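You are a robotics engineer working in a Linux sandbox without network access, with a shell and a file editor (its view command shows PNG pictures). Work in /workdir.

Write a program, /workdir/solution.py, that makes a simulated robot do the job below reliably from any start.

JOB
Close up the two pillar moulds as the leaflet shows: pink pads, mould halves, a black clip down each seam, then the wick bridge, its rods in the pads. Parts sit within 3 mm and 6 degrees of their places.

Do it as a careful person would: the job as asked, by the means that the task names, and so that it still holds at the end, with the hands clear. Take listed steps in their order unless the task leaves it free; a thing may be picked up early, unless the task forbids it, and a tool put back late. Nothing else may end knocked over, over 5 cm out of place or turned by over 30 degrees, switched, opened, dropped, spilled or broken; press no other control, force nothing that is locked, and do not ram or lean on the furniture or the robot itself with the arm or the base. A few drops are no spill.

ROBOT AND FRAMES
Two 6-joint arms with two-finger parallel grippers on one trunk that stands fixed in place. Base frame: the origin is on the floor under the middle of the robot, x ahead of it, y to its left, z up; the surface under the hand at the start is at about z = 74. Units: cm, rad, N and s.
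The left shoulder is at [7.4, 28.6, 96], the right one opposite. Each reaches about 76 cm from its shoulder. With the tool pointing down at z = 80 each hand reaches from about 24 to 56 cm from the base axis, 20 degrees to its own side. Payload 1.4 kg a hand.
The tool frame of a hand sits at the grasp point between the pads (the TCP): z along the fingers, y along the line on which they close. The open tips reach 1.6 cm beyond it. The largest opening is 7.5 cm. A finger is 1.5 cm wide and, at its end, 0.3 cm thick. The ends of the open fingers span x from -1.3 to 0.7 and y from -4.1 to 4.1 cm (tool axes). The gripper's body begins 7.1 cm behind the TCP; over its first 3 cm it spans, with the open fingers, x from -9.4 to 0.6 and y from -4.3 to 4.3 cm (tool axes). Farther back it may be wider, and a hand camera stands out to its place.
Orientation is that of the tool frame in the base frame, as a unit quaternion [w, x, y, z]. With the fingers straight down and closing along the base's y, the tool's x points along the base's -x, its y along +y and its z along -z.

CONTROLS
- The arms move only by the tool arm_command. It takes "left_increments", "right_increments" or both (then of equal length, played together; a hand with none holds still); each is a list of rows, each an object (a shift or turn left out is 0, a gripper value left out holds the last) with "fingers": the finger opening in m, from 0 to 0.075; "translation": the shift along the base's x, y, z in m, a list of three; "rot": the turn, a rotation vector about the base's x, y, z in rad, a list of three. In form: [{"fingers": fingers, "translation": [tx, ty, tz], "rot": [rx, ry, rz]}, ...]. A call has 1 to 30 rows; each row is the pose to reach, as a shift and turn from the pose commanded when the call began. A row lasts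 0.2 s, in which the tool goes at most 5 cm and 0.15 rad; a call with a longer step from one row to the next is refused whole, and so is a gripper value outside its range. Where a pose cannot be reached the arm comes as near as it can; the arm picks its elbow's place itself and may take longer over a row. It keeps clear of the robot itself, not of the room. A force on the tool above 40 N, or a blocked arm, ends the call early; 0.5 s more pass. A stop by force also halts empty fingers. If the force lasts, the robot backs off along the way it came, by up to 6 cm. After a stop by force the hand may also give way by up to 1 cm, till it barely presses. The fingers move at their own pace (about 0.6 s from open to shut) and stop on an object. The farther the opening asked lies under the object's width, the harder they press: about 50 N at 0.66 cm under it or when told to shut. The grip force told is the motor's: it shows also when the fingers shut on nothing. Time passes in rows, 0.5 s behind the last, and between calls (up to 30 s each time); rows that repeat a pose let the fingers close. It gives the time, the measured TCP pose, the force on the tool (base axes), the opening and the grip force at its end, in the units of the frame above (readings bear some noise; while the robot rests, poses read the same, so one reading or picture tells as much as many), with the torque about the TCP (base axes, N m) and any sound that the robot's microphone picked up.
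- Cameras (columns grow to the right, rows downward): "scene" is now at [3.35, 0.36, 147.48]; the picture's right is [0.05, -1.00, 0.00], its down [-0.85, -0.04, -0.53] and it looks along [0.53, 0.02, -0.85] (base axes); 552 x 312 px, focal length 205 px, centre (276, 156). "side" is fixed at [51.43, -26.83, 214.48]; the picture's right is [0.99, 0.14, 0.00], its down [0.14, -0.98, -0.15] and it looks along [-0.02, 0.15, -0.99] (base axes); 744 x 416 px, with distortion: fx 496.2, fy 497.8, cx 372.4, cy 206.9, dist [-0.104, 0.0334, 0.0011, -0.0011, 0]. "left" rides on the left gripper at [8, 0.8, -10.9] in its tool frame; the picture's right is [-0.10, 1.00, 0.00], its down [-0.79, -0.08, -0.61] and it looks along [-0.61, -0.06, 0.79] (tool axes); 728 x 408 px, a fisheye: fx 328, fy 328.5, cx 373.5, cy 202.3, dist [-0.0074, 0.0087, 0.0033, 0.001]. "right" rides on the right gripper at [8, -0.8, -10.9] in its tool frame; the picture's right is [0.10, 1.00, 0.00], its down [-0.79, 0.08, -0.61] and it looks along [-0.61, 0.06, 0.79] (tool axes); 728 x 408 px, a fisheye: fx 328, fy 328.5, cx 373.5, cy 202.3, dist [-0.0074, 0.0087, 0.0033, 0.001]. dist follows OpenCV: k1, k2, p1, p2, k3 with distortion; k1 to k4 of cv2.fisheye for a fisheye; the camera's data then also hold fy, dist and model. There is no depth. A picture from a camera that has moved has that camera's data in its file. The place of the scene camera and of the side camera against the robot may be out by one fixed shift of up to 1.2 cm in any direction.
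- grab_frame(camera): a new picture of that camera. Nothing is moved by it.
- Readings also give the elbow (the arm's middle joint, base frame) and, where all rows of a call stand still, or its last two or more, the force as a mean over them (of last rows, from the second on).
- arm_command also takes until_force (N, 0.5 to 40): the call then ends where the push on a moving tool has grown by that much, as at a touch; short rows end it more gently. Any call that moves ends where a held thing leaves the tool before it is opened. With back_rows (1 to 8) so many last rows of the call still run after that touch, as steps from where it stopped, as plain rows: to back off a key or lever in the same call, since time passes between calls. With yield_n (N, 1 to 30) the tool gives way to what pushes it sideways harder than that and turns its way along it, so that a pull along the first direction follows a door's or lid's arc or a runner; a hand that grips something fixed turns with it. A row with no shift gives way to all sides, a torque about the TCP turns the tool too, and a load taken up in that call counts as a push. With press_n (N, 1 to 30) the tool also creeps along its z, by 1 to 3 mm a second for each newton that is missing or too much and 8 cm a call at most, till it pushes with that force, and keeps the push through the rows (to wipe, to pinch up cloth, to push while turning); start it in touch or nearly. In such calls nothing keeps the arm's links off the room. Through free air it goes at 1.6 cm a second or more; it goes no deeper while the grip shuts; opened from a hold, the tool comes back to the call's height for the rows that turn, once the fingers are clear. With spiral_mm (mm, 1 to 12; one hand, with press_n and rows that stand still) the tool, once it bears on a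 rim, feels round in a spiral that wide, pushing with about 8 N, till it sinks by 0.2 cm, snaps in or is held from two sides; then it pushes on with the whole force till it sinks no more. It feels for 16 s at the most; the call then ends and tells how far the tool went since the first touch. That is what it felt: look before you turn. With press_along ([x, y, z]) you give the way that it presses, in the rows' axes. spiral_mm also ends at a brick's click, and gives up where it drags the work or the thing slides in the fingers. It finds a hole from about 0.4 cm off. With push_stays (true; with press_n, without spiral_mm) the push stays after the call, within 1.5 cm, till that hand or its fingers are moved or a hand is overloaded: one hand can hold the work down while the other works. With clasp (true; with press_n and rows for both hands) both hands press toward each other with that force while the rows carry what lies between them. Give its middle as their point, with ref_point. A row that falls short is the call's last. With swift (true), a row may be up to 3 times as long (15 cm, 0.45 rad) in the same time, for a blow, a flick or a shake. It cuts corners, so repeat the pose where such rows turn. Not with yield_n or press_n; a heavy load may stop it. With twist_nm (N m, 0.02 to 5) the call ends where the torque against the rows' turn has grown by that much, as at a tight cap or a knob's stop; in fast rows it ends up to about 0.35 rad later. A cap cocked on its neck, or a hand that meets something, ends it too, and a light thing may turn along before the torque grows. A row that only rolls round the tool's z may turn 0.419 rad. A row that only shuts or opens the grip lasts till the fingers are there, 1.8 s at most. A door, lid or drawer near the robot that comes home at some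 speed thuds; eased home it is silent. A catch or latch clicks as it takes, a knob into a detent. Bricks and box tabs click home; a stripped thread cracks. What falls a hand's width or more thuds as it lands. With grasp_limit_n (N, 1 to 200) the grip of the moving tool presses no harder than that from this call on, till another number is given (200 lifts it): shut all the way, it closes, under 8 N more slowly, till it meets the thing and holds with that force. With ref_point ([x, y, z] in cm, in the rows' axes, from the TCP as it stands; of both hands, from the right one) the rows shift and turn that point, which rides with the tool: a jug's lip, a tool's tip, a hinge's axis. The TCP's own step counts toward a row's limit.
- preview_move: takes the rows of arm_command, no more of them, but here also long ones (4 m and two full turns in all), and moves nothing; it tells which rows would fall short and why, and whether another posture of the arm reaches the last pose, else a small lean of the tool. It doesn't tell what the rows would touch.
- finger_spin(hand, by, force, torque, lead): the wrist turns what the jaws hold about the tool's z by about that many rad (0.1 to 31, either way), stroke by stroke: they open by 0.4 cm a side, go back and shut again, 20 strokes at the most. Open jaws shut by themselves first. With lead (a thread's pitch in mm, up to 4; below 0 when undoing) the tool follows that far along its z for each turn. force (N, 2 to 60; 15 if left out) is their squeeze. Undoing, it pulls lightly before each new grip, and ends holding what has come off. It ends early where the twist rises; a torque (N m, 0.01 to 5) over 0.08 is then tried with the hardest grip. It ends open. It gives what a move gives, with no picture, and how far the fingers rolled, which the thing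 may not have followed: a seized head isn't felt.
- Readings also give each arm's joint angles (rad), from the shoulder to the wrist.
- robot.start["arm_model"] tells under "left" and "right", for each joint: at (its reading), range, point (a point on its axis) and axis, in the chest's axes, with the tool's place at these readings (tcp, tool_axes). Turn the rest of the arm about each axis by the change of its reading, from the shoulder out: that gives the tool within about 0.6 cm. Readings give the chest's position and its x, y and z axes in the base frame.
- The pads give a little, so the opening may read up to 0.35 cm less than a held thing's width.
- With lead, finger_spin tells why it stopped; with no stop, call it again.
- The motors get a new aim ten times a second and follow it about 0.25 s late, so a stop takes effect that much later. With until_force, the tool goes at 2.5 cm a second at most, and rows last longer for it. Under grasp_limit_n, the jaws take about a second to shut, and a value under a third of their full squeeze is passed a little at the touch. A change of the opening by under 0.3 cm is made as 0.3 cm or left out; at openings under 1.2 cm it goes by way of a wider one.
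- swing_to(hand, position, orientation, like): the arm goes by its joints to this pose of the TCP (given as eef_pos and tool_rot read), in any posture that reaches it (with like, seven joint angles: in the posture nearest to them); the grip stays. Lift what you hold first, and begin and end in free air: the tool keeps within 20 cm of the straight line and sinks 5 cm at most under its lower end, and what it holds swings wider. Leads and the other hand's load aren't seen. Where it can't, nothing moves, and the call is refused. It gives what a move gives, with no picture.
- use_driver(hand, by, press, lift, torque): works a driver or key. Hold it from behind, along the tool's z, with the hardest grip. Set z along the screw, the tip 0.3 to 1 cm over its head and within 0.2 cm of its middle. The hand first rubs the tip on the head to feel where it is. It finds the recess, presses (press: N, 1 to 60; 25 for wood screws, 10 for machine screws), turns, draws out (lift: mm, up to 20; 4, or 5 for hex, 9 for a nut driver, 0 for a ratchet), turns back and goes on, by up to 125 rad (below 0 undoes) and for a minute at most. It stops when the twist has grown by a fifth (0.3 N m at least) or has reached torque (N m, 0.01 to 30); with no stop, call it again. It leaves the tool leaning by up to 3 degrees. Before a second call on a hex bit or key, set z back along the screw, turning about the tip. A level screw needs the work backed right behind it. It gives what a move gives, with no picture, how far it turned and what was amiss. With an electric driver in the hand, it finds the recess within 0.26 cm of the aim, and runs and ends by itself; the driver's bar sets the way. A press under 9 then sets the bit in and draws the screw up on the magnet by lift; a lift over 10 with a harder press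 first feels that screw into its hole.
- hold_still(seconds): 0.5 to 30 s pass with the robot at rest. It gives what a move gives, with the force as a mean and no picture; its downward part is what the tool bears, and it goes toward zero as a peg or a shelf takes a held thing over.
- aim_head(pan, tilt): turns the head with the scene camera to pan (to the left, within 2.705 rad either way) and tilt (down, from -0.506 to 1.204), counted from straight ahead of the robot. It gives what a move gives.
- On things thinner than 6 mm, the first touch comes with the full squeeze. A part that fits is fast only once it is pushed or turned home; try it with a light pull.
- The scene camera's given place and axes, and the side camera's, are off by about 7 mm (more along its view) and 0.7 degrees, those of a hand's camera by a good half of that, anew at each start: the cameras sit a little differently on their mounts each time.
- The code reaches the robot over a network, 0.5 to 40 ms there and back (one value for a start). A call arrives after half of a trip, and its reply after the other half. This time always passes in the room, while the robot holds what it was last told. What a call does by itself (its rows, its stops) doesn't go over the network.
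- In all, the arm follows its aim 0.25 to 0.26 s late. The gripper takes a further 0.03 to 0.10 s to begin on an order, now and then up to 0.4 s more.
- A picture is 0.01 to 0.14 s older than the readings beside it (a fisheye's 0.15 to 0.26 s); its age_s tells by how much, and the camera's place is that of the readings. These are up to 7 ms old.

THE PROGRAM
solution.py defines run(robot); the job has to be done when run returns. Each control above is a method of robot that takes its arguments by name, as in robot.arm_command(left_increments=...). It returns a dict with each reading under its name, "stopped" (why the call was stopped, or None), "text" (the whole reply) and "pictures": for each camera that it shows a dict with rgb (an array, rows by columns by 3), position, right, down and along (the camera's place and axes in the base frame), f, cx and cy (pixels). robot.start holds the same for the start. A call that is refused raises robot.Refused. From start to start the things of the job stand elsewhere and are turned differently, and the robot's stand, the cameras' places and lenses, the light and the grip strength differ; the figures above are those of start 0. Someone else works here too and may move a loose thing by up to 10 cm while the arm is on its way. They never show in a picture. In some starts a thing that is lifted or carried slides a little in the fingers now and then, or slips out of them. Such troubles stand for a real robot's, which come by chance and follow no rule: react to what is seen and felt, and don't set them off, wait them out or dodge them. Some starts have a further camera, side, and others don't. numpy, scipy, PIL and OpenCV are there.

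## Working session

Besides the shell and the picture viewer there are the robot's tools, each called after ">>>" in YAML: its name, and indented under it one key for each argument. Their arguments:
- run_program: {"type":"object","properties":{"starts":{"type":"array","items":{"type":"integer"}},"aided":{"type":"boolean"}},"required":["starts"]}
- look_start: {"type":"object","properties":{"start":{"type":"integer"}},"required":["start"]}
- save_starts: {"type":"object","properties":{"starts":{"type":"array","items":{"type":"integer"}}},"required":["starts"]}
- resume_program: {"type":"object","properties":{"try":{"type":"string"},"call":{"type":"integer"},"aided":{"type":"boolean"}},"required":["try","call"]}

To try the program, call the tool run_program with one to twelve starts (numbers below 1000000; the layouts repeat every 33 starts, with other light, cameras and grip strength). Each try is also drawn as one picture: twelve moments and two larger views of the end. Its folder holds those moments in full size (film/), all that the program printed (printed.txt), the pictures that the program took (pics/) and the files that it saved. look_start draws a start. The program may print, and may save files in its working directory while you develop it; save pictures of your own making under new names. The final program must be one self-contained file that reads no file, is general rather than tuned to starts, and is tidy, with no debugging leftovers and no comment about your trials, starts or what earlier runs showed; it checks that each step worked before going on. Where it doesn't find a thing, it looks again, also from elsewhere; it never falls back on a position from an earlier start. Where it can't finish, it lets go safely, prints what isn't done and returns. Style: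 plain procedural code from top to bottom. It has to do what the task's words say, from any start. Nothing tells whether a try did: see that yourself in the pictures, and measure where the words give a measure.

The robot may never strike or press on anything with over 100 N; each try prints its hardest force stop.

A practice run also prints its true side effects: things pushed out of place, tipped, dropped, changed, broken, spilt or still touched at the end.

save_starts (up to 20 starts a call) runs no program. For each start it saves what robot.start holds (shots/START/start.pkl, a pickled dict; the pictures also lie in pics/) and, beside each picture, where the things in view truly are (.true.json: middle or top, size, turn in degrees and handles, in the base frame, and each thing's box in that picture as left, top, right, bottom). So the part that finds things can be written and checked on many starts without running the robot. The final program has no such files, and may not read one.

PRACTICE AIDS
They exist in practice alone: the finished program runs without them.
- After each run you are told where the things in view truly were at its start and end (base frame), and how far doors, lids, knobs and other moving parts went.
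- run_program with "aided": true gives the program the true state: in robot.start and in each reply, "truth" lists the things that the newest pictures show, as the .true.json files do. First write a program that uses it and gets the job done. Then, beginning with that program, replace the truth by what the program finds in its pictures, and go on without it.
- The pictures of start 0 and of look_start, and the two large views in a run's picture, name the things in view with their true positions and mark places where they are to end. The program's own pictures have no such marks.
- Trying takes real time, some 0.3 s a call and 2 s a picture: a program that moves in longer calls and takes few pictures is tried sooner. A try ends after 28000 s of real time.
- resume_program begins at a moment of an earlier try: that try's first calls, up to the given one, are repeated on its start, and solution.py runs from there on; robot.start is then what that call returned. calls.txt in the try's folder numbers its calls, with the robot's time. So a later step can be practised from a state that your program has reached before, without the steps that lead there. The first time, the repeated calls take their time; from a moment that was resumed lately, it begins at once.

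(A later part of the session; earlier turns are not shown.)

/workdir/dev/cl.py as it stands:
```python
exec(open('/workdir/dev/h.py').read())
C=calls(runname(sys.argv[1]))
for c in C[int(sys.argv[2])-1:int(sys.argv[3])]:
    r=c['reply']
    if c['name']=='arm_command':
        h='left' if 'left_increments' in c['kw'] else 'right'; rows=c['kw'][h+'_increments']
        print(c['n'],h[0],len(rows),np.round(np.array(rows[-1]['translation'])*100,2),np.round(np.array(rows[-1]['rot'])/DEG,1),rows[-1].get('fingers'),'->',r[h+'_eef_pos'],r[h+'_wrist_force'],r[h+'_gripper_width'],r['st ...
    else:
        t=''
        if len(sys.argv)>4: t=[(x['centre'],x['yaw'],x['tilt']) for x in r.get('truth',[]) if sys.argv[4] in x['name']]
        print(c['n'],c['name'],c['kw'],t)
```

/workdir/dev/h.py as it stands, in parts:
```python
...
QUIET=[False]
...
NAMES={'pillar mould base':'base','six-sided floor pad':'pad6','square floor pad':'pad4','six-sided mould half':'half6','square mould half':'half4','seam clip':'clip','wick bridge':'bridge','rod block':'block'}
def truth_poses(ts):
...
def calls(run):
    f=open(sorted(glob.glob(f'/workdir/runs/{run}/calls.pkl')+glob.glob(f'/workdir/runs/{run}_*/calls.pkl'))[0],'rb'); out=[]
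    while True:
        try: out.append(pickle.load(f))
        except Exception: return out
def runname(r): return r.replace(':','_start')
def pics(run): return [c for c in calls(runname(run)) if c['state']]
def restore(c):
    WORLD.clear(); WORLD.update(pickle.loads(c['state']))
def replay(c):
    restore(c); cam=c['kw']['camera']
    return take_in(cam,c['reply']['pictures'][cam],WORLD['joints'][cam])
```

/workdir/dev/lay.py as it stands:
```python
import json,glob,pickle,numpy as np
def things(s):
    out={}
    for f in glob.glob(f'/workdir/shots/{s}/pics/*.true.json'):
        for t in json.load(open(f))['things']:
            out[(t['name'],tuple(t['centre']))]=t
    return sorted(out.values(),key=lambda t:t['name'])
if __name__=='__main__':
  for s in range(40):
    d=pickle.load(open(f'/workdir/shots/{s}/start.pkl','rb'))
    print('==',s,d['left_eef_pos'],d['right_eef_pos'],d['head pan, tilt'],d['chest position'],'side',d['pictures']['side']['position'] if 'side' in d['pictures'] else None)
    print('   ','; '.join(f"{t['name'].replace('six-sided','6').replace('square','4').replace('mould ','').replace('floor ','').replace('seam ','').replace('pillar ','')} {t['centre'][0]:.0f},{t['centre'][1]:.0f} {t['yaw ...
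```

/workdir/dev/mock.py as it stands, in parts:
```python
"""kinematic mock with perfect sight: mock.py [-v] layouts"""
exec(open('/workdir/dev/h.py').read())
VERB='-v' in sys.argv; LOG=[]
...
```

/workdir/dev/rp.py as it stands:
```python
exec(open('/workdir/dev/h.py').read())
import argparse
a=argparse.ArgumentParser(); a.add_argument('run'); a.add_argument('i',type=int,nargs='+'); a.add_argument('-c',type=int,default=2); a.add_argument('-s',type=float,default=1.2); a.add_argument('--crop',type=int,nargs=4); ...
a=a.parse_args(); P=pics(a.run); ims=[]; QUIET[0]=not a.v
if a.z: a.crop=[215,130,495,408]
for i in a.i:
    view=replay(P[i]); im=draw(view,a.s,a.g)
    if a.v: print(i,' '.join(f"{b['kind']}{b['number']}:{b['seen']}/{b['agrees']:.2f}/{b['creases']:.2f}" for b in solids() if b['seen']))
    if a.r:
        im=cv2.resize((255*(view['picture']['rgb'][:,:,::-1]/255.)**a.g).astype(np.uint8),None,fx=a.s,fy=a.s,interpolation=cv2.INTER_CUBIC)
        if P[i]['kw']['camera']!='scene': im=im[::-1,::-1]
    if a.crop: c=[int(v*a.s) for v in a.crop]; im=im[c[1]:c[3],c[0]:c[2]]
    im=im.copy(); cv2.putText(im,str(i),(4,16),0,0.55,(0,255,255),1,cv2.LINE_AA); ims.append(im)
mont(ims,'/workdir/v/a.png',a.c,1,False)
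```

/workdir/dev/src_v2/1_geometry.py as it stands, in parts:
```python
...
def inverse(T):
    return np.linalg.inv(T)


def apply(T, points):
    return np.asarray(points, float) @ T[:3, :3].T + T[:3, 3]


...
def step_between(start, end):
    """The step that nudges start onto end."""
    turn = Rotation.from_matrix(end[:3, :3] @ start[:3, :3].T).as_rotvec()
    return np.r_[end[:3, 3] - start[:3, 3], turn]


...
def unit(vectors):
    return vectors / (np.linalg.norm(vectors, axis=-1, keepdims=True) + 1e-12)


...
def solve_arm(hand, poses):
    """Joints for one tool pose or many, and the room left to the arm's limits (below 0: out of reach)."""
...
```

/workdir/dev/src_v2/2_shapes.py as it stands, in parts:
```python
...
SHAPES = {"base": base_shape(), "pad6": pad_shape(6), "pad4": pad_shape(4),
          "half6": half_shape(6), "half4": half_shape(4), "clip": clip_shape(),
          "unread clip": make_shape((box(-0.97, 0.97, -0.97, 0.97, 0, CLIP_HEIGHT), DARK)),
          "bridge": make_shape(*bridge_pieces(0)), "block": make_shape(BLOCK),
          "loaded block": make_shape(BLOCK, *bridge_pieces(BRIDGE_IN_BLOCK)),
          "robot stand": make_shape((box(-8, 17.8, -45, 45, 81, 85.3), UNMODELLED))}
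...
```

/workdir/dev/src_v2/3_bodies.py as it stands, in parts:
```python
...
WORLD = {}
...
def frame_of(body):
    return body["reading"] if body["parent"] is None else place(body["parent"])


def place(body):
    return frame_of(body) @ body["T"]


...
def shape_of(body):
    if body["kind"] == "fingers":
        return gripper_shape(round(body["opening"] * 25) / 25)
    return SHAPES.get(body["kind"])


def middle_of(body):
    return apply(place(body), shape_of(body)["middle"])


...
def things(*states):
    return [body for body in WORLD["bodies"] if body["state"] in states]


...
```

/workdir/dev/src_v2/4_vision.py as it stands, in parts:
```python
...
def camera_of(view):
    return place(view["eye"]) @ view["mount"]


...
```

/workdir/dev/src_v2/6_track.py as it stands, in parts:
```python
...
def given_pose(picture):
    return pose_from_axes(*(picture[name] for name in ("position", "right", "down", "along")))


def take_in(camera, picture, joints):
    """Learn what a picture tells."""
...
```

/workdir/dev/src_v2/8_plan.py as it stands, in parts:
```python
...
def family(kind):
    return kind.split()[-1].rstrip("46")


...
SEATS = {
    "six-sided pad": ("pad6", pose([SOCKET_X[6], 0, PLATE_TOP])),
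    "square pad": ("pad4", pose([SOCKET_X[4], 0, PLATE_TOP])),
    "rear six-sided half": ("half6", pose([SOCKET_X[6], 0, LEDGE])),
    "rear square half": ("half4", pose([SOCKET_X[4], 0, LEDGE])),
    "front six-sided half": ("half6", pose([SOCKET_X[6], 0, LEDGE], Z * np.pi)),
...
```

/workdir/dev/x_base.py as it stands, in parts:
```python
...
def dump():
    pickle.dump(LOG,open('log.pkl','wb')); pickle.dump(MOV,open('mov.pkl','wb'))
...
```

View /workdir/v/a.png

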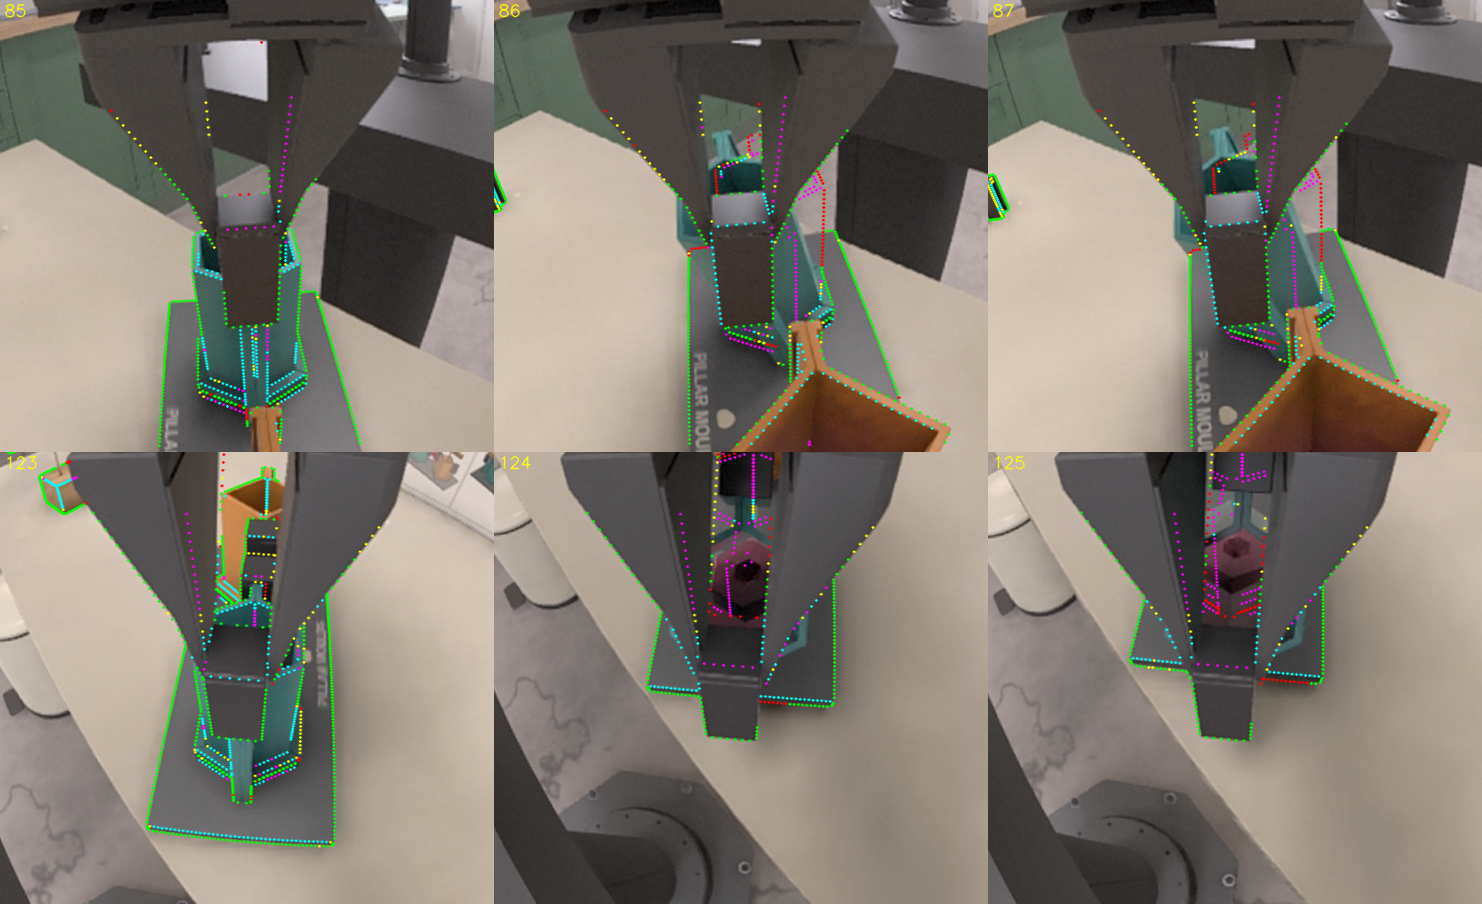

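```bash
cd /workdir && export OMP_NUM_THREADS=1 && cat > dev/t_held.py <<'EOF'
"""error of held thing relative to base vs truth, from logged states (state before next picture has the result)"""
exec(open('/workdir/dev/h.py').read()); QUIET[0]=True
from multiprocessing import Pool
def one(run):
    P=pics(run); out=[]
    for i,c in enumerate(P):
        restore(c)
        if not things('held') or c['kw']['camera']=='scene': continue
        th=things('held')[0]; tr=c['reply'].get('truth',[]); B=[t for t in tr if NAMES.get(t['name'])=='base']
        k=th['kind'].split()[-1]; M=[t for t in tr if NAMES.get(t['name'])==k]
        if not B or not M or np.linalg.norm(middle_of(th)[:2]-B[0]['centre'][:2])>13: continue
        if KINDS and family(k) not in KINDS: continue
        if 'patch' in globals(): patch(th)
        cam=c['kw']['camera']; view=take_in(cam,c['reply']['pictures'][cam],WORLD['joints'][cam])
        Tb=truth_poses(B)[0][1]; fix=Tb@inverse(place(WORLD['base']))
        m=apply(fix,middle_of(th)); t=min(M,key=lambda t:np.linalg.norm(t['centre']-m))
        rest=fix@frame_of(th)@th['rest']; m0=apply(rest,shape_of(th)['middle'])
        F=(fix@frame_of(th))[:3,:3]; ray=unit(m-apply(fix,camera_of(view)[:3,3])); side=unit(np.cross(ray,np.cross(F[:,1],ray))); A=np.array([ray,np.cross(side,ray),side])
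        tl=lambda T:np.degrees(np.arccos(min(1,T[2,2])))
        out.append((run,i,k,th['number'],A@(m-t['centre'])*10,A@(m0-t['centre'])*10,tl(fix@place(th)),tl(rest),t['tilt'],th['agrees']))
    return out
KINDS=[a for a in sys.argv[2:] if a[0]!='-']
if glob.glob('/tmp/patch.py') and '-p' in sys.argv: exec(open('/tmp/patch.py').read())
runs=[r.split('/')[-1] for r in sorted(glob.glob(f'/workdir/runs/{runname(sys.argv[1])}'+('' if ':' in sys.argv[1] else '_*')))]
R=sum(Pool(2).map(one,runs),[]); pickle.dump(R,open('/tmp/held.pkl','wb'))
for f in ('pad','half','clip','bridge'):
    r=[x for x in R if family(x[2])==f]
    if not r: continue
    for name,j in (('fit',4),('rest',5)):
        E=np.array([np.r_[x[j],x[j+2]-x[8]] for x in r]); print(f,name,len(r),'med',np.median(E,0),'p68',np.percentile(abs(E-np.median(E,0)),68,0),'p95',np.percentile(abs(E),95,0))
if '-v' in sys.argv:
  for key,g in itertools.groupby(R,key=lambda x:(x[0],x[3])):
    g=list(g); print(key[0][9:],g[0][1],len(g),g[0][2],'fit',np.median([x[4] for x in g],0).round(1),'sd',np.std([x[4] for x in g],0).round(1),'rest',np.median([x[5] for x in g],0).round(1),'tilt',np.median([x[6:10] for x in g],0).round(1))
EOF
time python dev/t_held.py 010
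```

```text
pad fit 155 med [-0.58 -0.39 -0.07 -0.15] p68 [0.55 0.49 0.54 0.57] p95 [1.8  1.21 1.17 1.03]
pad rest 155 med [-0.32  0.12 -0.11  0.02] p68 [0.79 0.81 0.58 0.43] p95 [1.54 1.74 1.13 0.75]
half fit 277 med [-0.21 -0.29  0.12  0.16] p68 [0.62 0.52 0.56 0.36] p95 [1.39 1.27 1.29 0.83]
half rest 277 med [ 0.15  0.12 -0.02  0.26] p68 [0.72 0.85 0.56 0.49] p95 [1.86 1.77 1.4  1.04]
clip fit 343 med [ 0.07 -0.04 -0.05 -0.21] p68 [1.12 0.53 0.71 0.72] p95 [2.63 1.17 1.29 1.83]
clip rest 343 med [ 0.13  0.29 -0.09  0.04] p68 [1.03 0.74 0.68 0.6 ] p95 [2.7  1.92 1.32 1.61]
bridge fit 72 med [-0.41 -0.27 -0.04  0.09] p68 [1.2  1.15 0.56 0.62] p95 [8.75 3.23 1.05 1.52]
bridge rest 72 med [-0.43 -0.07 -0.37  0.06] p68 [1.45 1.63 0.59 0.63] p95 [8.79 3.18 1.34 1.34]
real	2m19.900s
user	4m31.465s
sys	0m2.512s
```

```bash
cd /workdir && export OMP_NUM_THREADS=1 && cat > dev/t_rep.py <<'EOF'
exec(open('/workdir/dev/h.py').read())
def seq(run,a,b):
    P=pics(run)
    for i in range(a,b):
        restore(P[i]); h=P[i]['kw']['camera']; arm=WORLD['arms'][h]
        qc=solve_arm(h,arm['command'])[0]; qr=solve_arm(h,arm['eye']['reading'])[0]
        R=given_pose(P[i]['reply']['pictures'][h])@inverse(arm['eye']['mount']); qp=solve_arm(h,R)[0]
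        print(i,'cmd',(qc*1000).round().astype(int),'read-cmd',((qr-qc)*1000).round().astype(int),'pic-read',((qp-qr)*1000).round().astype(int),(step_between(arm['command'],R)[:3]*10).round(1), WORLD['joints'][h])
seq('010:12',79,86); seq('010:12',88,94); seq('010:12',117,124)
EOF
python dev/t_rep.py
```

```text
79 cmd [-578  447 1502 1316  421 1839] read-cmd [ -4   8  -6   1 -11 -11] pic-read [-3  0 -2  0  3 -3] [ 0.1 -1.3 -1.4] [ 0.58  0.46  0.    1.49  1.32  1.16 -1.83]
80 cmd [-584  383 1676 1100  431 1827] read-cmd [ 0  5 -7  9 -2  3] pic-read [-4  0  0 -2  2 -3] [-0.5 -1.3  0.3] [ 0.58  0.39  0.    1.67  1.11  1.14 -1.83]
81 cmd [-582  412 1636 1138  438 1845] read-cmd [ 1 -7 -3  1  2  1] pic-read [-3  1 -2  0  3 -3] [ 0.6 -2.1  3.4] [ 0.58  0.41  0.    1.63  1.14  1.13 -1.85]
82 cmd [-594  418 1639 1136  415 1834] read-cmd [ 6 -6  3 -2  4  6] pic-read [-4  1  0 -2  1 -4] [ 0.4 -0.6  1.3] [ 0.59  0.41  0.    1.64  1.14  1.15 -1.84]
83 cmd [-581  406 1656 1120  447 1845] read-cmd [ 5  2 -1  7  1  7] pic-read [-3  0  0 -2  2 -2] [-0.7  0.5 -0.3] [ 0.58  0.41  0.    1.66  1.13  1.12 -1.85]
84 cmd [-591  395 1656 1113  428 1825] read-cmd [ 5  7 -4  5  8  8] pic-read [-5 -1  0 -4  1 -5] [-0.3 -1.4 -0.9] [ 0.59  0.4   0.    1.65  1.12  1.14 -1.83]
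85 cmd [-587  404 1642 1131  429 1832] read-cmd [ 5 -1 -4  3  4  7] pic-read [-4 -1  0 -3  0 -5] [ 0.9 -1.3  1.8] [ 0.58  0.4   0.    1.64  1.13  1.14 -1.84]
88 cmd [-577  378 1728 1048  491 1853] read-cmd [  8  -3  -8   1 -11   5] pic-read [-4  0  1 -3  3 -3] [4.3 0.8 2.4] [ 0.57  0.38  0.    1.72  1.05  1.09 -1.86]
89 cmd [-588  402 1656 1129  457 1860] read-cmd [ 7 -4  0 -1  9  5] pic-read [-5 -2  3 -5  2 -5] [ 0.3 -1.1  1.7] [ 0.58  0.4   0.    1.66  1.13  1.1  -1.86]
90 cmd [-578  371 1709 1069  452 1853] read-cmd [ 3  1  0  0  1 -1] pic-read [-4  0  1 -3  1 -4] [-0.3 -0.6 -0.6] [ 0.58  0.37  0.    1.71  1.07  1.12 -1.85]
91 cmd [-571  398 1655 1126  460 1877] read-cmd [ 4 -3  0 -1  1  3] pic-read [-4 -2  1 -3  2 -4] [ 0.4 -0.9  1.2] [ 0.57  0.39  0.    1.66  1.12  1.11 -1.88]
92 cmd [-575  401 1658 1122  454 1866] read-cmd [ 4 -2 -3  7  2  8] pic-read [-4 -1  1 -4  1 -4] [-0.2 -0.5  1.5] [ 0.57  0.4   0.    1.66  1.13  1.11 -1.87]
93 cmd [-597  366 1704 1065  416 1826] read-cmd [ 4  3 -5  7  4  8] pic-read [-4 -1 -1 -1  1 -3] [ 0.1 -0.8  1. ] [ 0.59  0.37  0.    1.7   1.07  1.15 -1.83]
117 cmd [ 929  538 1385 1165    4  116] read-cmd [ 0 -2 -5  5  1  7] pic-read [ 1 -3  3 -1  0  1] [-0.5  0.3  2.3] [0.93 0.53 0.   1.38 1.17 1.58 0.12]
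118 cmd [ 921  681 1238 1244  -27   93] read-cmd [ 4 -6 -2  4  6  2] pic-read [ 1 -2  2  0  0  2] [-1.   0.3  3.2] [0.93 0.68 0.   1.24 1.25 1.55 0.1 ]
119 cmd [ 912  584 1397 1097  -34   97] read-cmd [ 5  7 -5  4  9  7] pic-read [ 0 -3  2  0 -2  0] [-1.1  0.2 -0.8] [0.92 0.59 0.   1.39 1.1  1.54 0.1 ]
120 cmd [ 913  575 1394 1101  -35   87] read-cmd [4 3 1 1 5 6] pic-read [ 1 -1  0  1  1  1] [-1.6 -0.1 -0.7] [0.92 0.58 0.   1.39 1.1  1.54 0.09]
121 cmd [ 916  673 1237 1243  -30   80] read-cmd [ 2 -2 -5  8  5  6] pic-read [ 2 -1  0  0  0  1] [-0.6  0.3  2.5] [0.92 0.67 0.   1.23 1.25 1.55 0.09]
122 cmd [ 915  585 1394 1099  -31   93] read-cmd [ 1  3 -2  3  1 -2] pic-read [ 0 -3  2 -1 -1 -1] [-0.7 -0.1  0.1] [0.92 0.59 0.   1.4  1.1  1.54 0.09]
123 cmd [ 916  585 1382 1109  -27   99] read-cmd [ 3 -2 -4  4  3  3] pic-read [ 1 -2  1  0  0  1] [-0.7  0.6  2.4] [0.92 0.58 0.   1.38 1.11 1.55 0.1 ]
```

```bash
cd /workdir && cat > dev/tr.sh <<'EOF'
# tr.sh RUN:start from to  (call numbers)
awk -v a=$2 -v b=$3 '{n=substr($1,2)+0; if(n>=a&&n<=b)print}' /workdir/runs/${1/:/_start}/trace.txt | grep -v "stripe" | sed 's/  */ /g' | cut -c1-${4:-140}
EOF
grep -n "SETBACK" runs/010_start{27,2,8,9,32,11,31}/trace.txt | cut -c1-100; bash dev/tr.sh 010:27 200 400 | grep -v "0. 0. 2.3\|0. 0. 0.\]"
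```

```text
runs/010_start27/trace.txt:178:[264 p111 t392] SETBACK something has been moved
runs/010_start27/trace.txt:182:[268 p112 t398] SETBACK stopped in row 6 (right hand): the force on t
runs/010_start27/trace.txt:245:[311 p130 t471] SETBACK something has been moved
runs/010_start27/trace.txt:255:[317 p132 t485] SETBACK no grip reaches it
runs/010_start27/trace.txt:263:[324 p134 t500] SETBACK no grip reaches it
runs/010_start2/trace.txt:18:[9 p2 t23] SETBACK something has been moved
runs/010_start2/trace.txt:220:[221 p89 t348] SETBACK the six-sided mould's inner clip doesn't sit ri
runs/010_start2/trace.txt:286:[253 p103 t398] SETBACK the six-sided mould's inner clip doesn't sit r
runs/010_start8/trace.txt:27:[15 p5 t28] SETBACK row 6 steps farther than a row can; nothing moved
runs/010_start9/trace.txt:18:[8 p2 t19] SETBACK something has been moved
runs/010_start9/trace.txt:26:[23 p8 t46] SETBACK stopped in row 15 (left hand): the held thing left 
runs/010_start9/trace.txt:27:[24 p8 t47] SETBACK the part slipped out of the fingers
runs/010_start9/trace.txt:193:[301 p120 t489] SETBACK row 1 steps farther than a row can; nothing mo
runs/010_start32/trace.txt:259:[364 p142 t601] SETBACK something has been moved
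runs/010_start32/trace.txt:264:[373 p145 t622] SETBACK row 11 steps farther than a row can; nothing 
runs/010_start11/trace.txt:92:[107 p42 t173] SETBACK something has been moved
runs/010_start31/trace.txt:270:[414 p169 t656] SETBACK something has been moved
[200 p83 t301] miss [-0.1 0.1 1.2] [0.5 0.1 0.7] [-0.1 -0.1 0.1]
[203 p84 t305] pressed 0 [-0.9 0. 0.1] [-0.2 0.1 -0.1] [0.6 1. 1.9]
[207 p85 t310] seated half4 [-0.7 0.4 0.1 0.1 0.3 -0. ] 71 0.96
[207 p85 t310] JOB six-sided mould's inner clip
[207 p85 t310] plan clip 18 right tilt 36 extra 0 cost 2.52 direct 2.52 pick 0.0 seat 2.26 None
[213 p88 t318] nearby bridge 21 stored 16 0.48 15 0.72 [1.15 0.27]
[214 p88 t320] closed 1.82
[220 p91 t328] miss [0. 0. 4.5] [ 2. -2.8 3.8] [0.8 0.2 1. ]
[222 p92 t331] miss [0. 0. 4.5] [1.9 0.5 2.7] [0.3 0. 0. ]
[224 p93 t333] miss [0. 0. 4.5] [-2.2 -0.2 -6.1] [-0.9 0.4 -0.1]
[226 p94 t336] miss [0. 0. 4.5] [-1.1 0.7 -0.9] [0. 0. 0.5]
[228 p95 t338] miss [0. 0. 4.5] [ 1.5 -1.3 1. ] [ 0.1 -0.2 -0.3]
[230 p96 t340] miss [0. 0. 4.5] [0.3 0.3 3. ] [ 0.1 -0.3 -0.6]
[232 p97 t344] pressed 0 [-1.7 0.3 -0.6] [ 0.3 1.3 -0.8] [0.8 1.2 0.4]
[236 p98 t349] seated clip [-1.2 1.6 -0.3 0.2 2.6 0.4] 45 0.91
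[236 p98 t349] JOB square mould's inner clip
[236 p98 t349] plan clip 17 right tilt 28 extra 0 cost 1.88 direct 1.88 pick 0.0 seat 1.88 None
[243 p101 t359] closed 1.82
[249 p104 t368] miss [ 0. -0. 4.5] [ 2.3 -1.8 2.2] [-1.2 1.5 -0. ]
[251 p105 t370] miss [ 0. -0. 4.5] [ 0.2 -1.9 -3.3] [0. 0.3 0.2]
[253 p106 t373] miss [ 0. -0. 4.5] [0.7 2. 5.6] [ 0.8 -0.9 -0. ]
[255 p107 t375] miss [ 0. -0. 4.5] [0.6 0.9 2.9] [ 0.4 -0.5 -0.5]
[257 p108 t378] miss [ 0. -0. 4.5] [-1.1 0.9 -5.5] [ 0.9 -1.1 0.7]
[259 p109 t380] miss [ 0. -0. 4.5] [-0.2 -2.1 3.6] [-2. 1.2 -1.1]
[261 p110 t384] nearby base 9 loose 155 0.42 157 0.35 [0.04 0. ]
[261 p110 t384] pressed 0 [-19. -12. -31.9] [-3.4 5.4 0.5] [-1.1 -0.1 5.4]
[264 p111 t392] nearby base 9 loose 157 0.04 160 0.04 [0.36 0.01]
[264 p111 t392] forget base 9
[264 p111 t392] search base 0 [51.3 4.5 74. ]
[264 p111 t392] SETBACK something has been moved
[266 p111 t396] resync 7.995279250054746 0.09181905387016306
[267 p112 t396] search base 0 [51.3 4.5 74. ]
[268 p112 t398] REPLY stopped in row 6 (right hand): the force on the tool passed its limit at 40 N (the readings are from after the stop); 
[268 p112 t398] SETBACK stopped in row 6 (right hand): the force on the tool passed its limit at 40 N (the readings are from after the stop)
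[269 p112 t400] REPLY None stops so far: 1, the hardest at 40 N
[270 p112 t402] REPLY None stops so far: 1, the hardest at 40 N
[271 p113 t402] nearby clip 17 held 38 0.15 31 0.15 [0.38 0.09]
[271 p113 t402] search base 0 [51.3 4.5 74. ]
[272 p113 t404] REPLY None stops so far: 1, the hardest at 40 N
[273 p114 t404] nearby clip 17 held 38 0.0 38 0.0 [0. 0.]
[273 p114 t404] search base 0 [51.3 4.5 74. ]
[273 p114 t404] miss [0. 0. 0.6] [-4.4 -7.8 -8.1] [-0.9 1.6 -0.2]
[274 p114 t407] REPLY None stops so far: 1, the hardest at 40 N
[275 p115 t407] nearby clip 17 held 38 0.0 38 0.0 [0. 0.]
[275 p115 t407] search base 0 [51.3 4.5 74. ]
[275 p115 t407] miss [0. 0. 0.6] [-4. -8.7 -6.6] [-1.3 1. -0.5]
[276 p115 t409] REPLY None stops so far: 1, the hardest at 40 N
[277 p116 t409] nearby clip 17 held 38 0.0 38 0.0 [0. 0.]
[277 p116 t409] search base 0 [51.3 4.5 74. ]
[277 p116 t409] miss [0. 0. 0.6] [-4.3 -7.8 -7.1] [-1.3 1.3 -0.3]
[278 p116 t412] REPLY None stops so far: 1, the hardest at 40 N
[279 p117 t412] nearby clip 17 held 38 0.0 38 0.0 [0. 0.]
[279 p117 t412] search base 0.12 [ 41. 130.6 74. ]
[279 p117 t412] miss [0. 0. 0.6] [-4.8 -8.3 -7.1] [-1.5 1.3 -0.5]
[280 p117 t414] REPLY None stops so far: 1, the hardest at 40 N
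[281 p118 t414] nearby clip 17 held 38 0.0 38 0.0 [0. 0.]
[281 p118 t414] search base 0 [ 43.9 134.9 74. ]
[281 p118 t414] miss [0. 0. 0.6] [-5.9 -7.2 -7. ] [-1.2 1.6 -0. ]
[282 p118 t417] REPLY None stops so far: 1, the hardest at 40 N
[283 p119 t417] nearby clip 17 held 38 0.0 38 0.0 [0. 0.]
[283 p119 t417] search base 0.15 [ 43.2 129.9 74. ]
[283 p119 t417] miss [0. 0. 0.6] [-4.9 -6. -6.6] [-0.8 1.1 -0.1]
[284 p119 t420] REPLY None stops so far: 1, the hardest at 40 N
[285 p119 t422] REPLY None stops so far: 1, the hardest at 40 N
[286 p119 t424] REPLY None stops so far: 1, the hardest at 40 N
[287 p119 t426] REPLY None stops so far: 1, the hardest at 40 N
[288 p120 t426] nearby clip 17 seated 61 0.03 31 0.03 [0.4 0.45]
[288 p120 t426] search base 0 [ 44.9 125.9 74. ]
[289 p120 t431] REPLY None stops so far: 1, the hardest at 40 N
[290 p120 t432] REPLY None stops so far: 1, the hardest at 40 N
[291 p120 t433] REPLY None stops so far: 1, the hardest at 40 N
[292 p121 t433] search base 0.22 [19.1 79.5 74. ]
[293 p121 t435] REPLY None stops so far: 1, the hardest at 40 N
[294 p122 t435] search base 0 [19. 78.5 74. ]
[295 p122 t437] REPLY None stops so far: 1, the hardest at 40 N
[296 p123 t437] search base 0 [19. 78.5 74. ]
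[296 p123 t437] JOB square mould's inner clip
[297 p123 t443] REPLY None stops so far: 1, the hardest at 40 N
[298 p123 t445] REPLY None stops so far: 1, the hardest at 40 N
[299 p124 t445] search base 0.15 [ 6.4 -13.8 74. ]
[300 p124 t448] REPLY None stops so far: 1, the hardest at 40 N
[301 p125 t448] search base 0.19 [ 75.7 -94.4 74. ]
[302 p125 t454] REPLY None stops so far: 1, the hardest at 40 N
[303 p126 t454] search base 0 [13. 4.4 74. ]
[304 p126 t457] REPLY None stops so far: 1, the hardest at 40 N
[305 p127 t457] search base 0.2 [14.5 23.6 74. ]
[306 p127 t461] REPLY None stops so far: 1, the hardest at 40 N
[307 p128 t461] nearby clip 17 loose 42 0.4 39 0.42 [1.01 0.11]
[307 p128 t461] search base 0.61 [51.8 3.3 74.1]
[307 p128 t461] plan clip 17 left tilt 48 extra 0 cost 3.9 direct inf pick 0.15 seat 1.36 [44. 16.]
[308 p128 t468] REPLY None stops so far: 1, the hardest at 40 N
[310 p129 t471] REPLY None stops so far: 1, the hardest at 40 N
[311 p130 t471] nearby clip 17 loose 19 0.31 13 0.4 [1.18 0.16]
[311 p130 t471] forget clip 17
[311 p130 t471] search unread clip 0.61 [54.1 1.1 74. ]
[311 p130 t471] SETBACK something has been moved
[312 p130 t477] REPLY None stops so far: 1, the hardest at 40 N
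[313 p130 t478] REPLY None stops so far: 1, the hardest at 40 N
[314 p131 t478] JOB square mould's inner clip
[315 p131 t484] REPLY None stops so far: 1, the hardest at 40 N
[316 p131 t485] REPLY None stops so far: 1, the hardest at 40 N
[317 p132 t485] nearby unread clip 17 loose 12 0.24 1 0.26 [1.59 0.01]
[317 p132 t485] forget unread clip 17
[317 p132 t485] search unread clip 0.57 [50.9 5.4 74. ]
[317 p132 t485] plan unread clip 17 left tilt -28 extra 0 cost inf direct inf pick inf seat 1.21 None
[317 p132 t485] SETBACK no grip reaches it
[318 p132 t492] REPLY None stops so far: 1, the hardest at 40 N
[319 p132 t492] REPLY None stops so far: 1, the hardest at 40 N
[320 p132 t494] REPLY None stops so far: 1, the hardest at 40 N
[321 p133 t494] JOB square mould's inner clip
[322 p133 t499] REPLY None stops so far: 1, the hardest at 40 N
[323 p133 t500] REPLY None stops so far: 1, the hardest at 40 N
[324 p134 t500] plan unread clip 17 left tilt -28 extra 0 cost inf direct inf pick inf seat 1.16 None
[324 p134 t500] SETBACK no grip reaches it
[324 p134 t500] END cpu 60.098333536
```

```bash
cd /workdir && export OMP_NUM_THREADS=1; sed -n 14,18p runs/010_start8/calls.txt | cut -c1-300; bash dev/tr.sh 010:8 4 20 | tail -12; python dev/cl.py 010:8 12 17; bash dev/tr.sh 010:9 290 303;  python dev/cl.py 010:9 298 304; bash dev/tr.sh 010:32 362 376; python dev/cl.py 010:32 371 375
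```

```text
14 27.9 s arm_command
15 27.9 s grab_frame
16 33.2 s arm_command
17 35.2 s arm_command
18 36.5 s aim_head
[6 p1 t12] plan pad6 11 left tilt 24 extra 0 cost 3.06 direct 3.06 pick 0.18 seat 2.74 None
[9 p2 t20] nearby pad6 11 loose 68 0.28 68 0.94 [0.1 0.53]
[9 p2 t20] nearby unread clip 17 loose 19 0.24 22 0.17 [2.2 0.05]
[9 p2 t20] forget unread clip 17
[9 p2 t20] search unread clip 0.87 [ 60.6 -10.3 74. ]
[11 p3 t24] miss [0. 0. 2.3] [ 4.4 -0.6 -7.7] [ 1.3 -1.2 -5.3]
[13 p4 t26] miss [0. 0. 2.3] [ 0.9 -1.8 -8.8] [ 1.8 -0.6 -5.5]
[15 p5 t28] miss [0. 0. 2.3] [ 3.8 -1. 2.5] [ 1.7 -2.2 -5.6]
[15 p5 t28] SETBACK row 6 steps farther than a row can; nothing moved
[17 p5 t35] resync 1.1321293575146847 0.2868801840267496
[19 p6 t36] JOB six-sided pad
[19 p6 t36] plan pad6 11 left tilt 24 extra 0 cost 2.9 direct 2.9 pick 0.17 seat 2.59 None
12 l 8 [ 0.44 -0.06 -0.77] [ 1.3 -1.2 -5.3] None -> [53.4, 27.68, 79.62] [-0.4, 1.1, 1.1] 6.3 None
13 grab_frame {'camera': 'left'} 
14 l 9 [ 0.09 -0.18 -0.88] [ 1.8 -0.6 -5.5] None -> [53.11, 27.57, 78.58] [3.0, 0.7, -0.3] 6.3 None
15 grab_frame {'camera': 'left'} 
16 l 22 [-25.    19.86  21.58] [-33.7  14.5 138.6] None -> [28.26, 47.14, 99.77] [-2.1, -2.0, -1.7] 6.3 None
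17 l 7 [-6.76 -0.36  2.34] [-4.6 -1.1 38. ] None -> [21.59, 47.04, 102.24] [1.3, 0.4, 0.5] 6.3 None
[294 p118 t467] JOB six-sided mould's outer clip
[298 p119 t478] plan unread clip 17 left tilt 0 extra 0 cost 2.41 direct 0.9 pick 0.0 seat 0.9 [ 26. -11.]
[301 p120 t489] SETBACK row 1 steps farther than a row can; nothing moved
[303 p120 t497] resync 1.457550478558792 0.9969076851717503
298 grab_frame {'camera': 'left'} 
299 l 16 [ -6.51 -12.37  -4.35] [-0.7 -0.8 81.9] 0.0395 -> [26.31, -11.32, 84.06] [1.5, -1.1, 1.4] 3.96 None
300 grab_frame {'camera': 'left'} 
301 l 22 [ 0.47  3.09 -2.67] [   9.1  -32.9 -145.1] None -> [26.46, -9.28, 81.86] [3.5, -6.4, -0.4] 3.96 None
302 l 22 [12.89 35.16 16.42] [-25.7  20.9 141.2] None -> [39.34, 25.61, 98.32] [5.9, -0.9, 3.3] 3.96 None
303 l 13 [-17.42  19.6    3.91] [-11.5  -6.5  81.9] None -> [22.09, 45.52, 102.38] [0.5, 0.1, 0.0] 3.96 None
304 aim_head {'pan': 0.0, 'tilt': 1.0} 
[362 p141 t594] nearby unread clip 18 loose 53 0.19 56 0.2 [1.15 0.34]
[362 p141 t594] forget unread clip 18
[362 p141 t594] search unread clip 0.34 [ 19.4 -41.3 74. ]
[362 p141 t594] plan unread clip 18 right tilt -24 extra 0 cost 3.27 direct inf pick 0.23 seat 0.9 [ 35. -11.]
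[364 p142 t601] search unread clip 0.9 [ 40.9 -18.6 74. ]
[364 p142 t601] SETBACK something has been moved
[367 p143 t606] JOB square mould's outer clip
[370 p144 t612] plan unread clip 18 right tilt 0 extra 0 cost 2.56 direct inf pick 0.0 seat 0.94 [38. -8.]
[373 p145 t622] SETBACK row 11 steps farther than a row can; nothing moved
[376 p146 t627] JOB square mould's outer clip
[376 p146 t627] plan clip 18 right tilt 0 extra 0 cost 2.41 direct inf pick 0.0 seat 0.79 [38. -8.]
371 r 22 [-6.28 11.96  0.69] [   1.6   -1.  -159.1] 0.0395 -> [41.98, -19.4, 88.65] [-1.8, -1.0, -0.1] 4.02 None
372 r 4 [ 0.22  0.46 -5.1 ] [ 0.1  0.  -5.4] 0.0395 -> [42.27, -18.83, 84.19] [0.1, 0.2, 1.1] 4.02 None
373 grab_frame {'camera': 'right'} 
374 r 15 [-20.02 -27.68  17.61] [-12.6 -10.8   3.9] None -> [22.21, -46.6, 101.39] [1.8, -0.2, 1.3] 4.02 None
375 aim_head {'pan': 0.0, 'tilt': 1.0} 
```

```bash
cd /workdir && export OMP_NUM_THREADS=1; bash dev/tr.sh 010:9 8 32; python dev/cl.py 010:9 18 28 "six-sided floor"; bash dev/tr.sh 010:2 205 285 | grep -v "0. 0. 2.3\|0. 0. 0.\]"; bash dev/tr.sh 010:3 375 410| grep -v "0. 0. 2.3\|0. 0. 0.\]"
```

```text
[8 p2 t19] nearby pad6 11 loose 69 0.0 68 0.0 [0. 0.]
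[8 p2 t19] forget pad6 11
[8 p2 t19] search pad6 0.93 [52.8 34.5 74. ]
[8 p2 t19] SETBACK something has been moved
[11 p3 t24] JOB six-sided pad
[11 p3 t24] plan pad6 11 left tilt 0 extra 0 cost 2.08 direct 2.08 pick 0.17 seat 1.91 None
[15 p5 t32] miss [0. 0. 2.3] [ 3.3 -0.2 2.3] [-0.1 -0.6 0.6]
[17 p6 t35] miss [0. 0. 2.3] [-0.8 0.9 -1.1] [0.2 0. 0. ]
[19 p7 t37] miss [0. 0. 0.] [-1.5 -0.3 -0.5] [ 0.1 0.4 -0.2]
[20 p7 t39] closed 4.22
[23 p8 t46] REPLY stopped in row 15 (left hand): the held thing left the tool; the commanded pose is now the measured one stopped in row 15 
[23 p8 t46] SETBACK stopped in row 15 (left hand): the held thing left the tool; the commanded pose is now the measured one
[24 p8 t47] SETBACK the part slipped out of the fingers
[28 p9 t55] search pad6 0.91 [47.4 21.6 74. ]
[28 p9 t55] JOB six-sided pad
[28 p9 t55] plan pad6 11 left tilt 0 extra 0 cost 2.52 direct 2.52 pick 0.3 seat 1.91 None
[32 p11 t62] miss [0. 0. 2.3] [-0.8 2.5 -0.9] [-0.2 -0. -0.2]
18 l 8 [-0.08  0.09 -2.41] [0.2 0.  0. ] None -> [53.69, 33.88, 76.79] [-9.2, 0.2, 1.5] 6.29 None
19 grab_frame {'camera': 'left'} [([53.6, 34.0, 75.2], 37.0, 0)]
20 l 3 [0. 0. 0.] [0. 0. 0.] 0.0 -> [53.66, 34.01, 76.78] [2.0, 1.0, 2.0] 4.22 None
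21 l 8 [0. 0. 4.] [0. 0. 0.] None -> [53.35, 33.92, 79.79] [-0.3, 0.5, -1.7] 4.22 None
22 grab_frame {'camera': 'left'} [([53.4, 34.0, 78.2], 37.0, 1)]
23 l 16 [-17.5  -21.57   1.39] [  0.3  -0.3 -59.4] None -> [36.03, 12.2, 82.13] [0.6, 0.8, 0.6] 0.0 stopped in row 15 (left hand): the held thing left the tool; the commanded pose is now the measured one
24 l 3 [0. 0. 0.] [0. 0. 0.] None -> [36.03, 12.2, 82.13] [0.2, -0.4, -0.8] 0.0 None
25 l 22 [-8.76 31.17 17.22] [ -9.9 -10.6 148.1] None -> [27.47, 43.38, 99.13] [1.6, 0.6, 0.0] 0.0 None
26 l 7 [-5.2   3.17  1.99] [-2.  -5.9 38.1] None -> [22.19, 46.56, 101.4] [0.2, -0.5, -2.5] 0.0 None
27 aim_head {'pan': 0.0, 'tilt': 1.0} [([47.7, 21.4, 75.2], -35.0, 0)]
28 grab_frame {'camera': 'scene'} [([47.7, 21.4, 75.2], -35.0, 0)]
[207 p83 t328] closed 1.83
[213 p86 t336] miss [-0. 0. 4.5] [-0. -1.4 1.1] [ 0.7 -0.4 0.2]
[215 p87 t339] miss [-0. 0. 4.5] [-0.2 -0.6 0.2] [ 0. 0.3 -0.2]
[217 p88 t343] pressed 0 [ 1.9 2.1 -0.4] [ 3.1 -5.2 -0.2] [-0.2 0.6 -0.1]
[221 p89 t348] seated clip [-4.2 -1.7 -0.1 -0.5 5.5 -1.1] 24 0.71
[221 p89 t348] SETBACK the six-sided mould's inner clip doesn't sit right
[224 p90 t354] JOB six-sided mould's inner clip
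[224 p90 t354] plan clip 19 left tilt 4 extra 0 cost 2.96 direct 2.96 pick 1.92 seat 1.02 None
[233 p94 t370] closed 1.83
[239 p97 t377] miss [-0. 0. 4.5] [-1. 0.2 -5.9] [ 0.6 0.6 -0.4]
[241 p98 t379] miss [-0. 0. 4.5] [-1.1 -0.3 -0.9] [-0.2 0.3 0.6]
[243 p99 t382] miss [-0. 0. 4.5] [ 3.5 2.3 -0.1] [ 0.9 -3.6 0.1]
[245 p100 t385] miss [-0. 0. 4.5] [-2.1 -1.7 5.4] [-1.4 2.7 -0.2]
[247 p101 t388] miss [-0. 0. 4.5] [-0.2 0.3 -1.6] [0.7 0.7 0.6]
[249 p102 t393] pressed 0 [ 3.1 1.2 -0.9] [ 1.1 -6.9 -0.1] [-1.3 2. 0.1]
[253 p103 t398] seated clip [-4.3 -0.3 -0.2 1. 6.4 -1.2] 17 0.76
[253 p103 t398] SETBACK the six-sided mould's inner clip doesn't sit right
[256 p104 t404] JOB six-sided mould's inner clip
[256 p104 t404] plan clip 19 left tilt 4 extra 0 cost 2.32 direct 2.32 pick 1.34 seat 0.98 None
[266 p108 t420] closed 1.83
[272 p111 t426] miss [-0. 0. 4.5] [-1.8 0.4 -4.7] [0.2 0.2 0.4]
[274 p112 t429] miss [-0. 0. 4.5] [ 0.4 0.1 -1.2] [ 0.4 -0.4 0.3]
[276 p113 t433] pressed 0 [-0.1 0.7 0.3] [-0.1 0.6 0. ] [ 3.2 -2.6 3.1]
[280 p114 t438] seated clip [-1.4 -1.2 -0.6 -0.2 0.9 -0.1] 45 0.94
[280 p114 t438] JOB square mould's inner clip
[284 p115 t450] plan clip 17 right tilt 12 extra 0 cost 0.98 direct 0.98 pick 0.0 seat 0.91 None
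[376 p153 t559] closed 1.96
[382 p156 t568] miss [0. 0. 9.8] [ 0. -0.9 8.6] [-0.6 -0.2 0.7]
[384 p157 t570] miss [0. 0. 5.] [-2.5 0.5 -9. ] [ 0.6 0.9 -0.1]
[392 p161 t580] pressed 0 [-2.1 2.7 -2.8] [ 0.7 0.9 -0.2] [-6.1 11.3 -1.5]
[395 p162 t586] pressed 0.4 [-0.2 2.9 -2. ] [ 0.5 -0.6 -0.2] [-2.1 1.8 0.4]
[399 p163 t591] seated bridge [-2.5 -1.7 0.5 2. -0.2 1. ] 135 0.95
[403 p164 t599] END cpu 63.913019055999996
```

```bash
cd /workdir && export OMP_NUM_THREADS=1; cat > dev/fin.py <<'EOF'
"""final offsets from the seats, from the last truth in aided logs"""
exec(open('/workdir/dev/h.py').read())
for r in sorted(glob.glob(f'/workdir/runs/{sys.argv[1]}_*')):
    C=[c for c in calls(r.split('/')[-1]) if c['reply'].get('truth')]; tr=C[-1]['reply']['truth']
    B=[t for t in tr if NAMES.get(t['name'])=='base']
    if not B: continue
    Tb=truth_poses(B)[0][1]; out=[]
    for name,(k,seat) in SEATS.items():
        m=apply(seat,SHAPES[k]['middle']); M=[t for t in tr if NAMES.get(t['name'])==k]
        if M:
            t=min(M,key=lambda t:np.linalg.norm(apply(inverse(Tb),t['centre'])-m)); d=(apply(inverse(Tb),t['centre'])-m)*10
            out.append(f"{np.linalg.norm(d):.1f}"+(f"/{t['tilt']}" if t['tilt'] else '')+(f" {d.round(1)} {t['foot_top_z']}" if k=='bridge' else ''))
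        else: out.append('-')
    print(r.split('start')[-1],*out)
EOF
python dev/fin.py 010; python dev/cl.py 010:2 217 221 "clip" | grep grab;  python dev/rp.py 010:2 87 88 89 100 102 114 -z -s 1.8 -c 3; cp v/a.png v/b.png;  python dev/rp.py 010:3 157 160 162 163 -s 1 -c 2
```

```text
0 0.6 1.5 0.1 1.2 0.5 0.3 0.4 1.1 1.2 1.7 2.1 [2.  0.1 0.5] [76.1, 86.4]
11 0.8 1.0 0.2 1.0 0.7 1.5 1.1 1.2 0.9 1.4 0.5 [-0.  -0.   0.5] [76.1, 86.4]
12 1.1 1.0 925.2/90 0.8 923.7/90 0.8 39.8/2 0.7/2 135.8/2 96.2/2 370.0/2 [299.1 217.4 -14.5] [74.6, 84.9]
19 - 0.8 1.3 0.8 0.8 0.6 0.8 0.8 1.4 0.9 1.1 [1.  0.1 0.5] [76.1, 86.4]
2 1.2 0.7 0.3 0.6 0.6 0.5 0.7 0.7 0.6 0.6 1.1 [-0.4 -0.9  0.5] [76.1, 86.4]
27 0.5 1.1 0.3 1.1 0.7 1.5 1.9 39.7 96.4 135.6 301.4/2 [ -53.3 -296.2  -14.5] [74.6, 84.9]
3 0.6 1.2 0.5 0.6 0.6 0.7 1.1/2 1.0/1 1.4/2 0.9 3.5/3 [-0.9 -3.   1.5] [76.1, 86.5]
31 0.7 1.5 0.9 0.8 0.3 0.8 0.6 0.9 0.5 0.5 1.1 [ 1.  -0.3  0.5] [76.1, 86.4]
32 0.8 0.6 1.2 0.7 1.3 0.5 1.2 1.2 1.4 1.0 1.1 [-0.  -1.   0.5] [76.1, 86.4]
5 0.6 0.6 0.3 0.5 0.9 0.5 1.0 1.0 1.1 1.2 0.5 [0.  0.  0.5] [76.1, 86.4]
8 0.8 1.0 1.2 0.6 1.0 0.7 0.8 1.5 1.4 0.9 1.5 [1.1 0.9 0.5] [76.1, 86.4]
9 0.8 1.0 0.0 0.9 1.1 0.6 1.0 1.2 1.4 0.9 1.1 [-0.1 -1.   0.5] [76.1, 86.4]
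217 grab_frame {'camera': 'right'} [([38.5, -1.2, 83.0], 21.0, 1), ([53.3, -28.1, 76.2], 85.0, 0), ([48.8, -23.3, 76.2], 178.0, 0), ([27.8, -23.4, 76.2], -34.0, 0)]
221 grab_frame {'camera': 'right'} [([38.5, -1.2, 82.8], 21.0, 0), ([53.3, -28.1, 76.2], 85.0, 0), ([48.8, -23.3, 76.2], 178.0, 0), ([27.8, -23.4, 76.2], -34.0, 0)]
```

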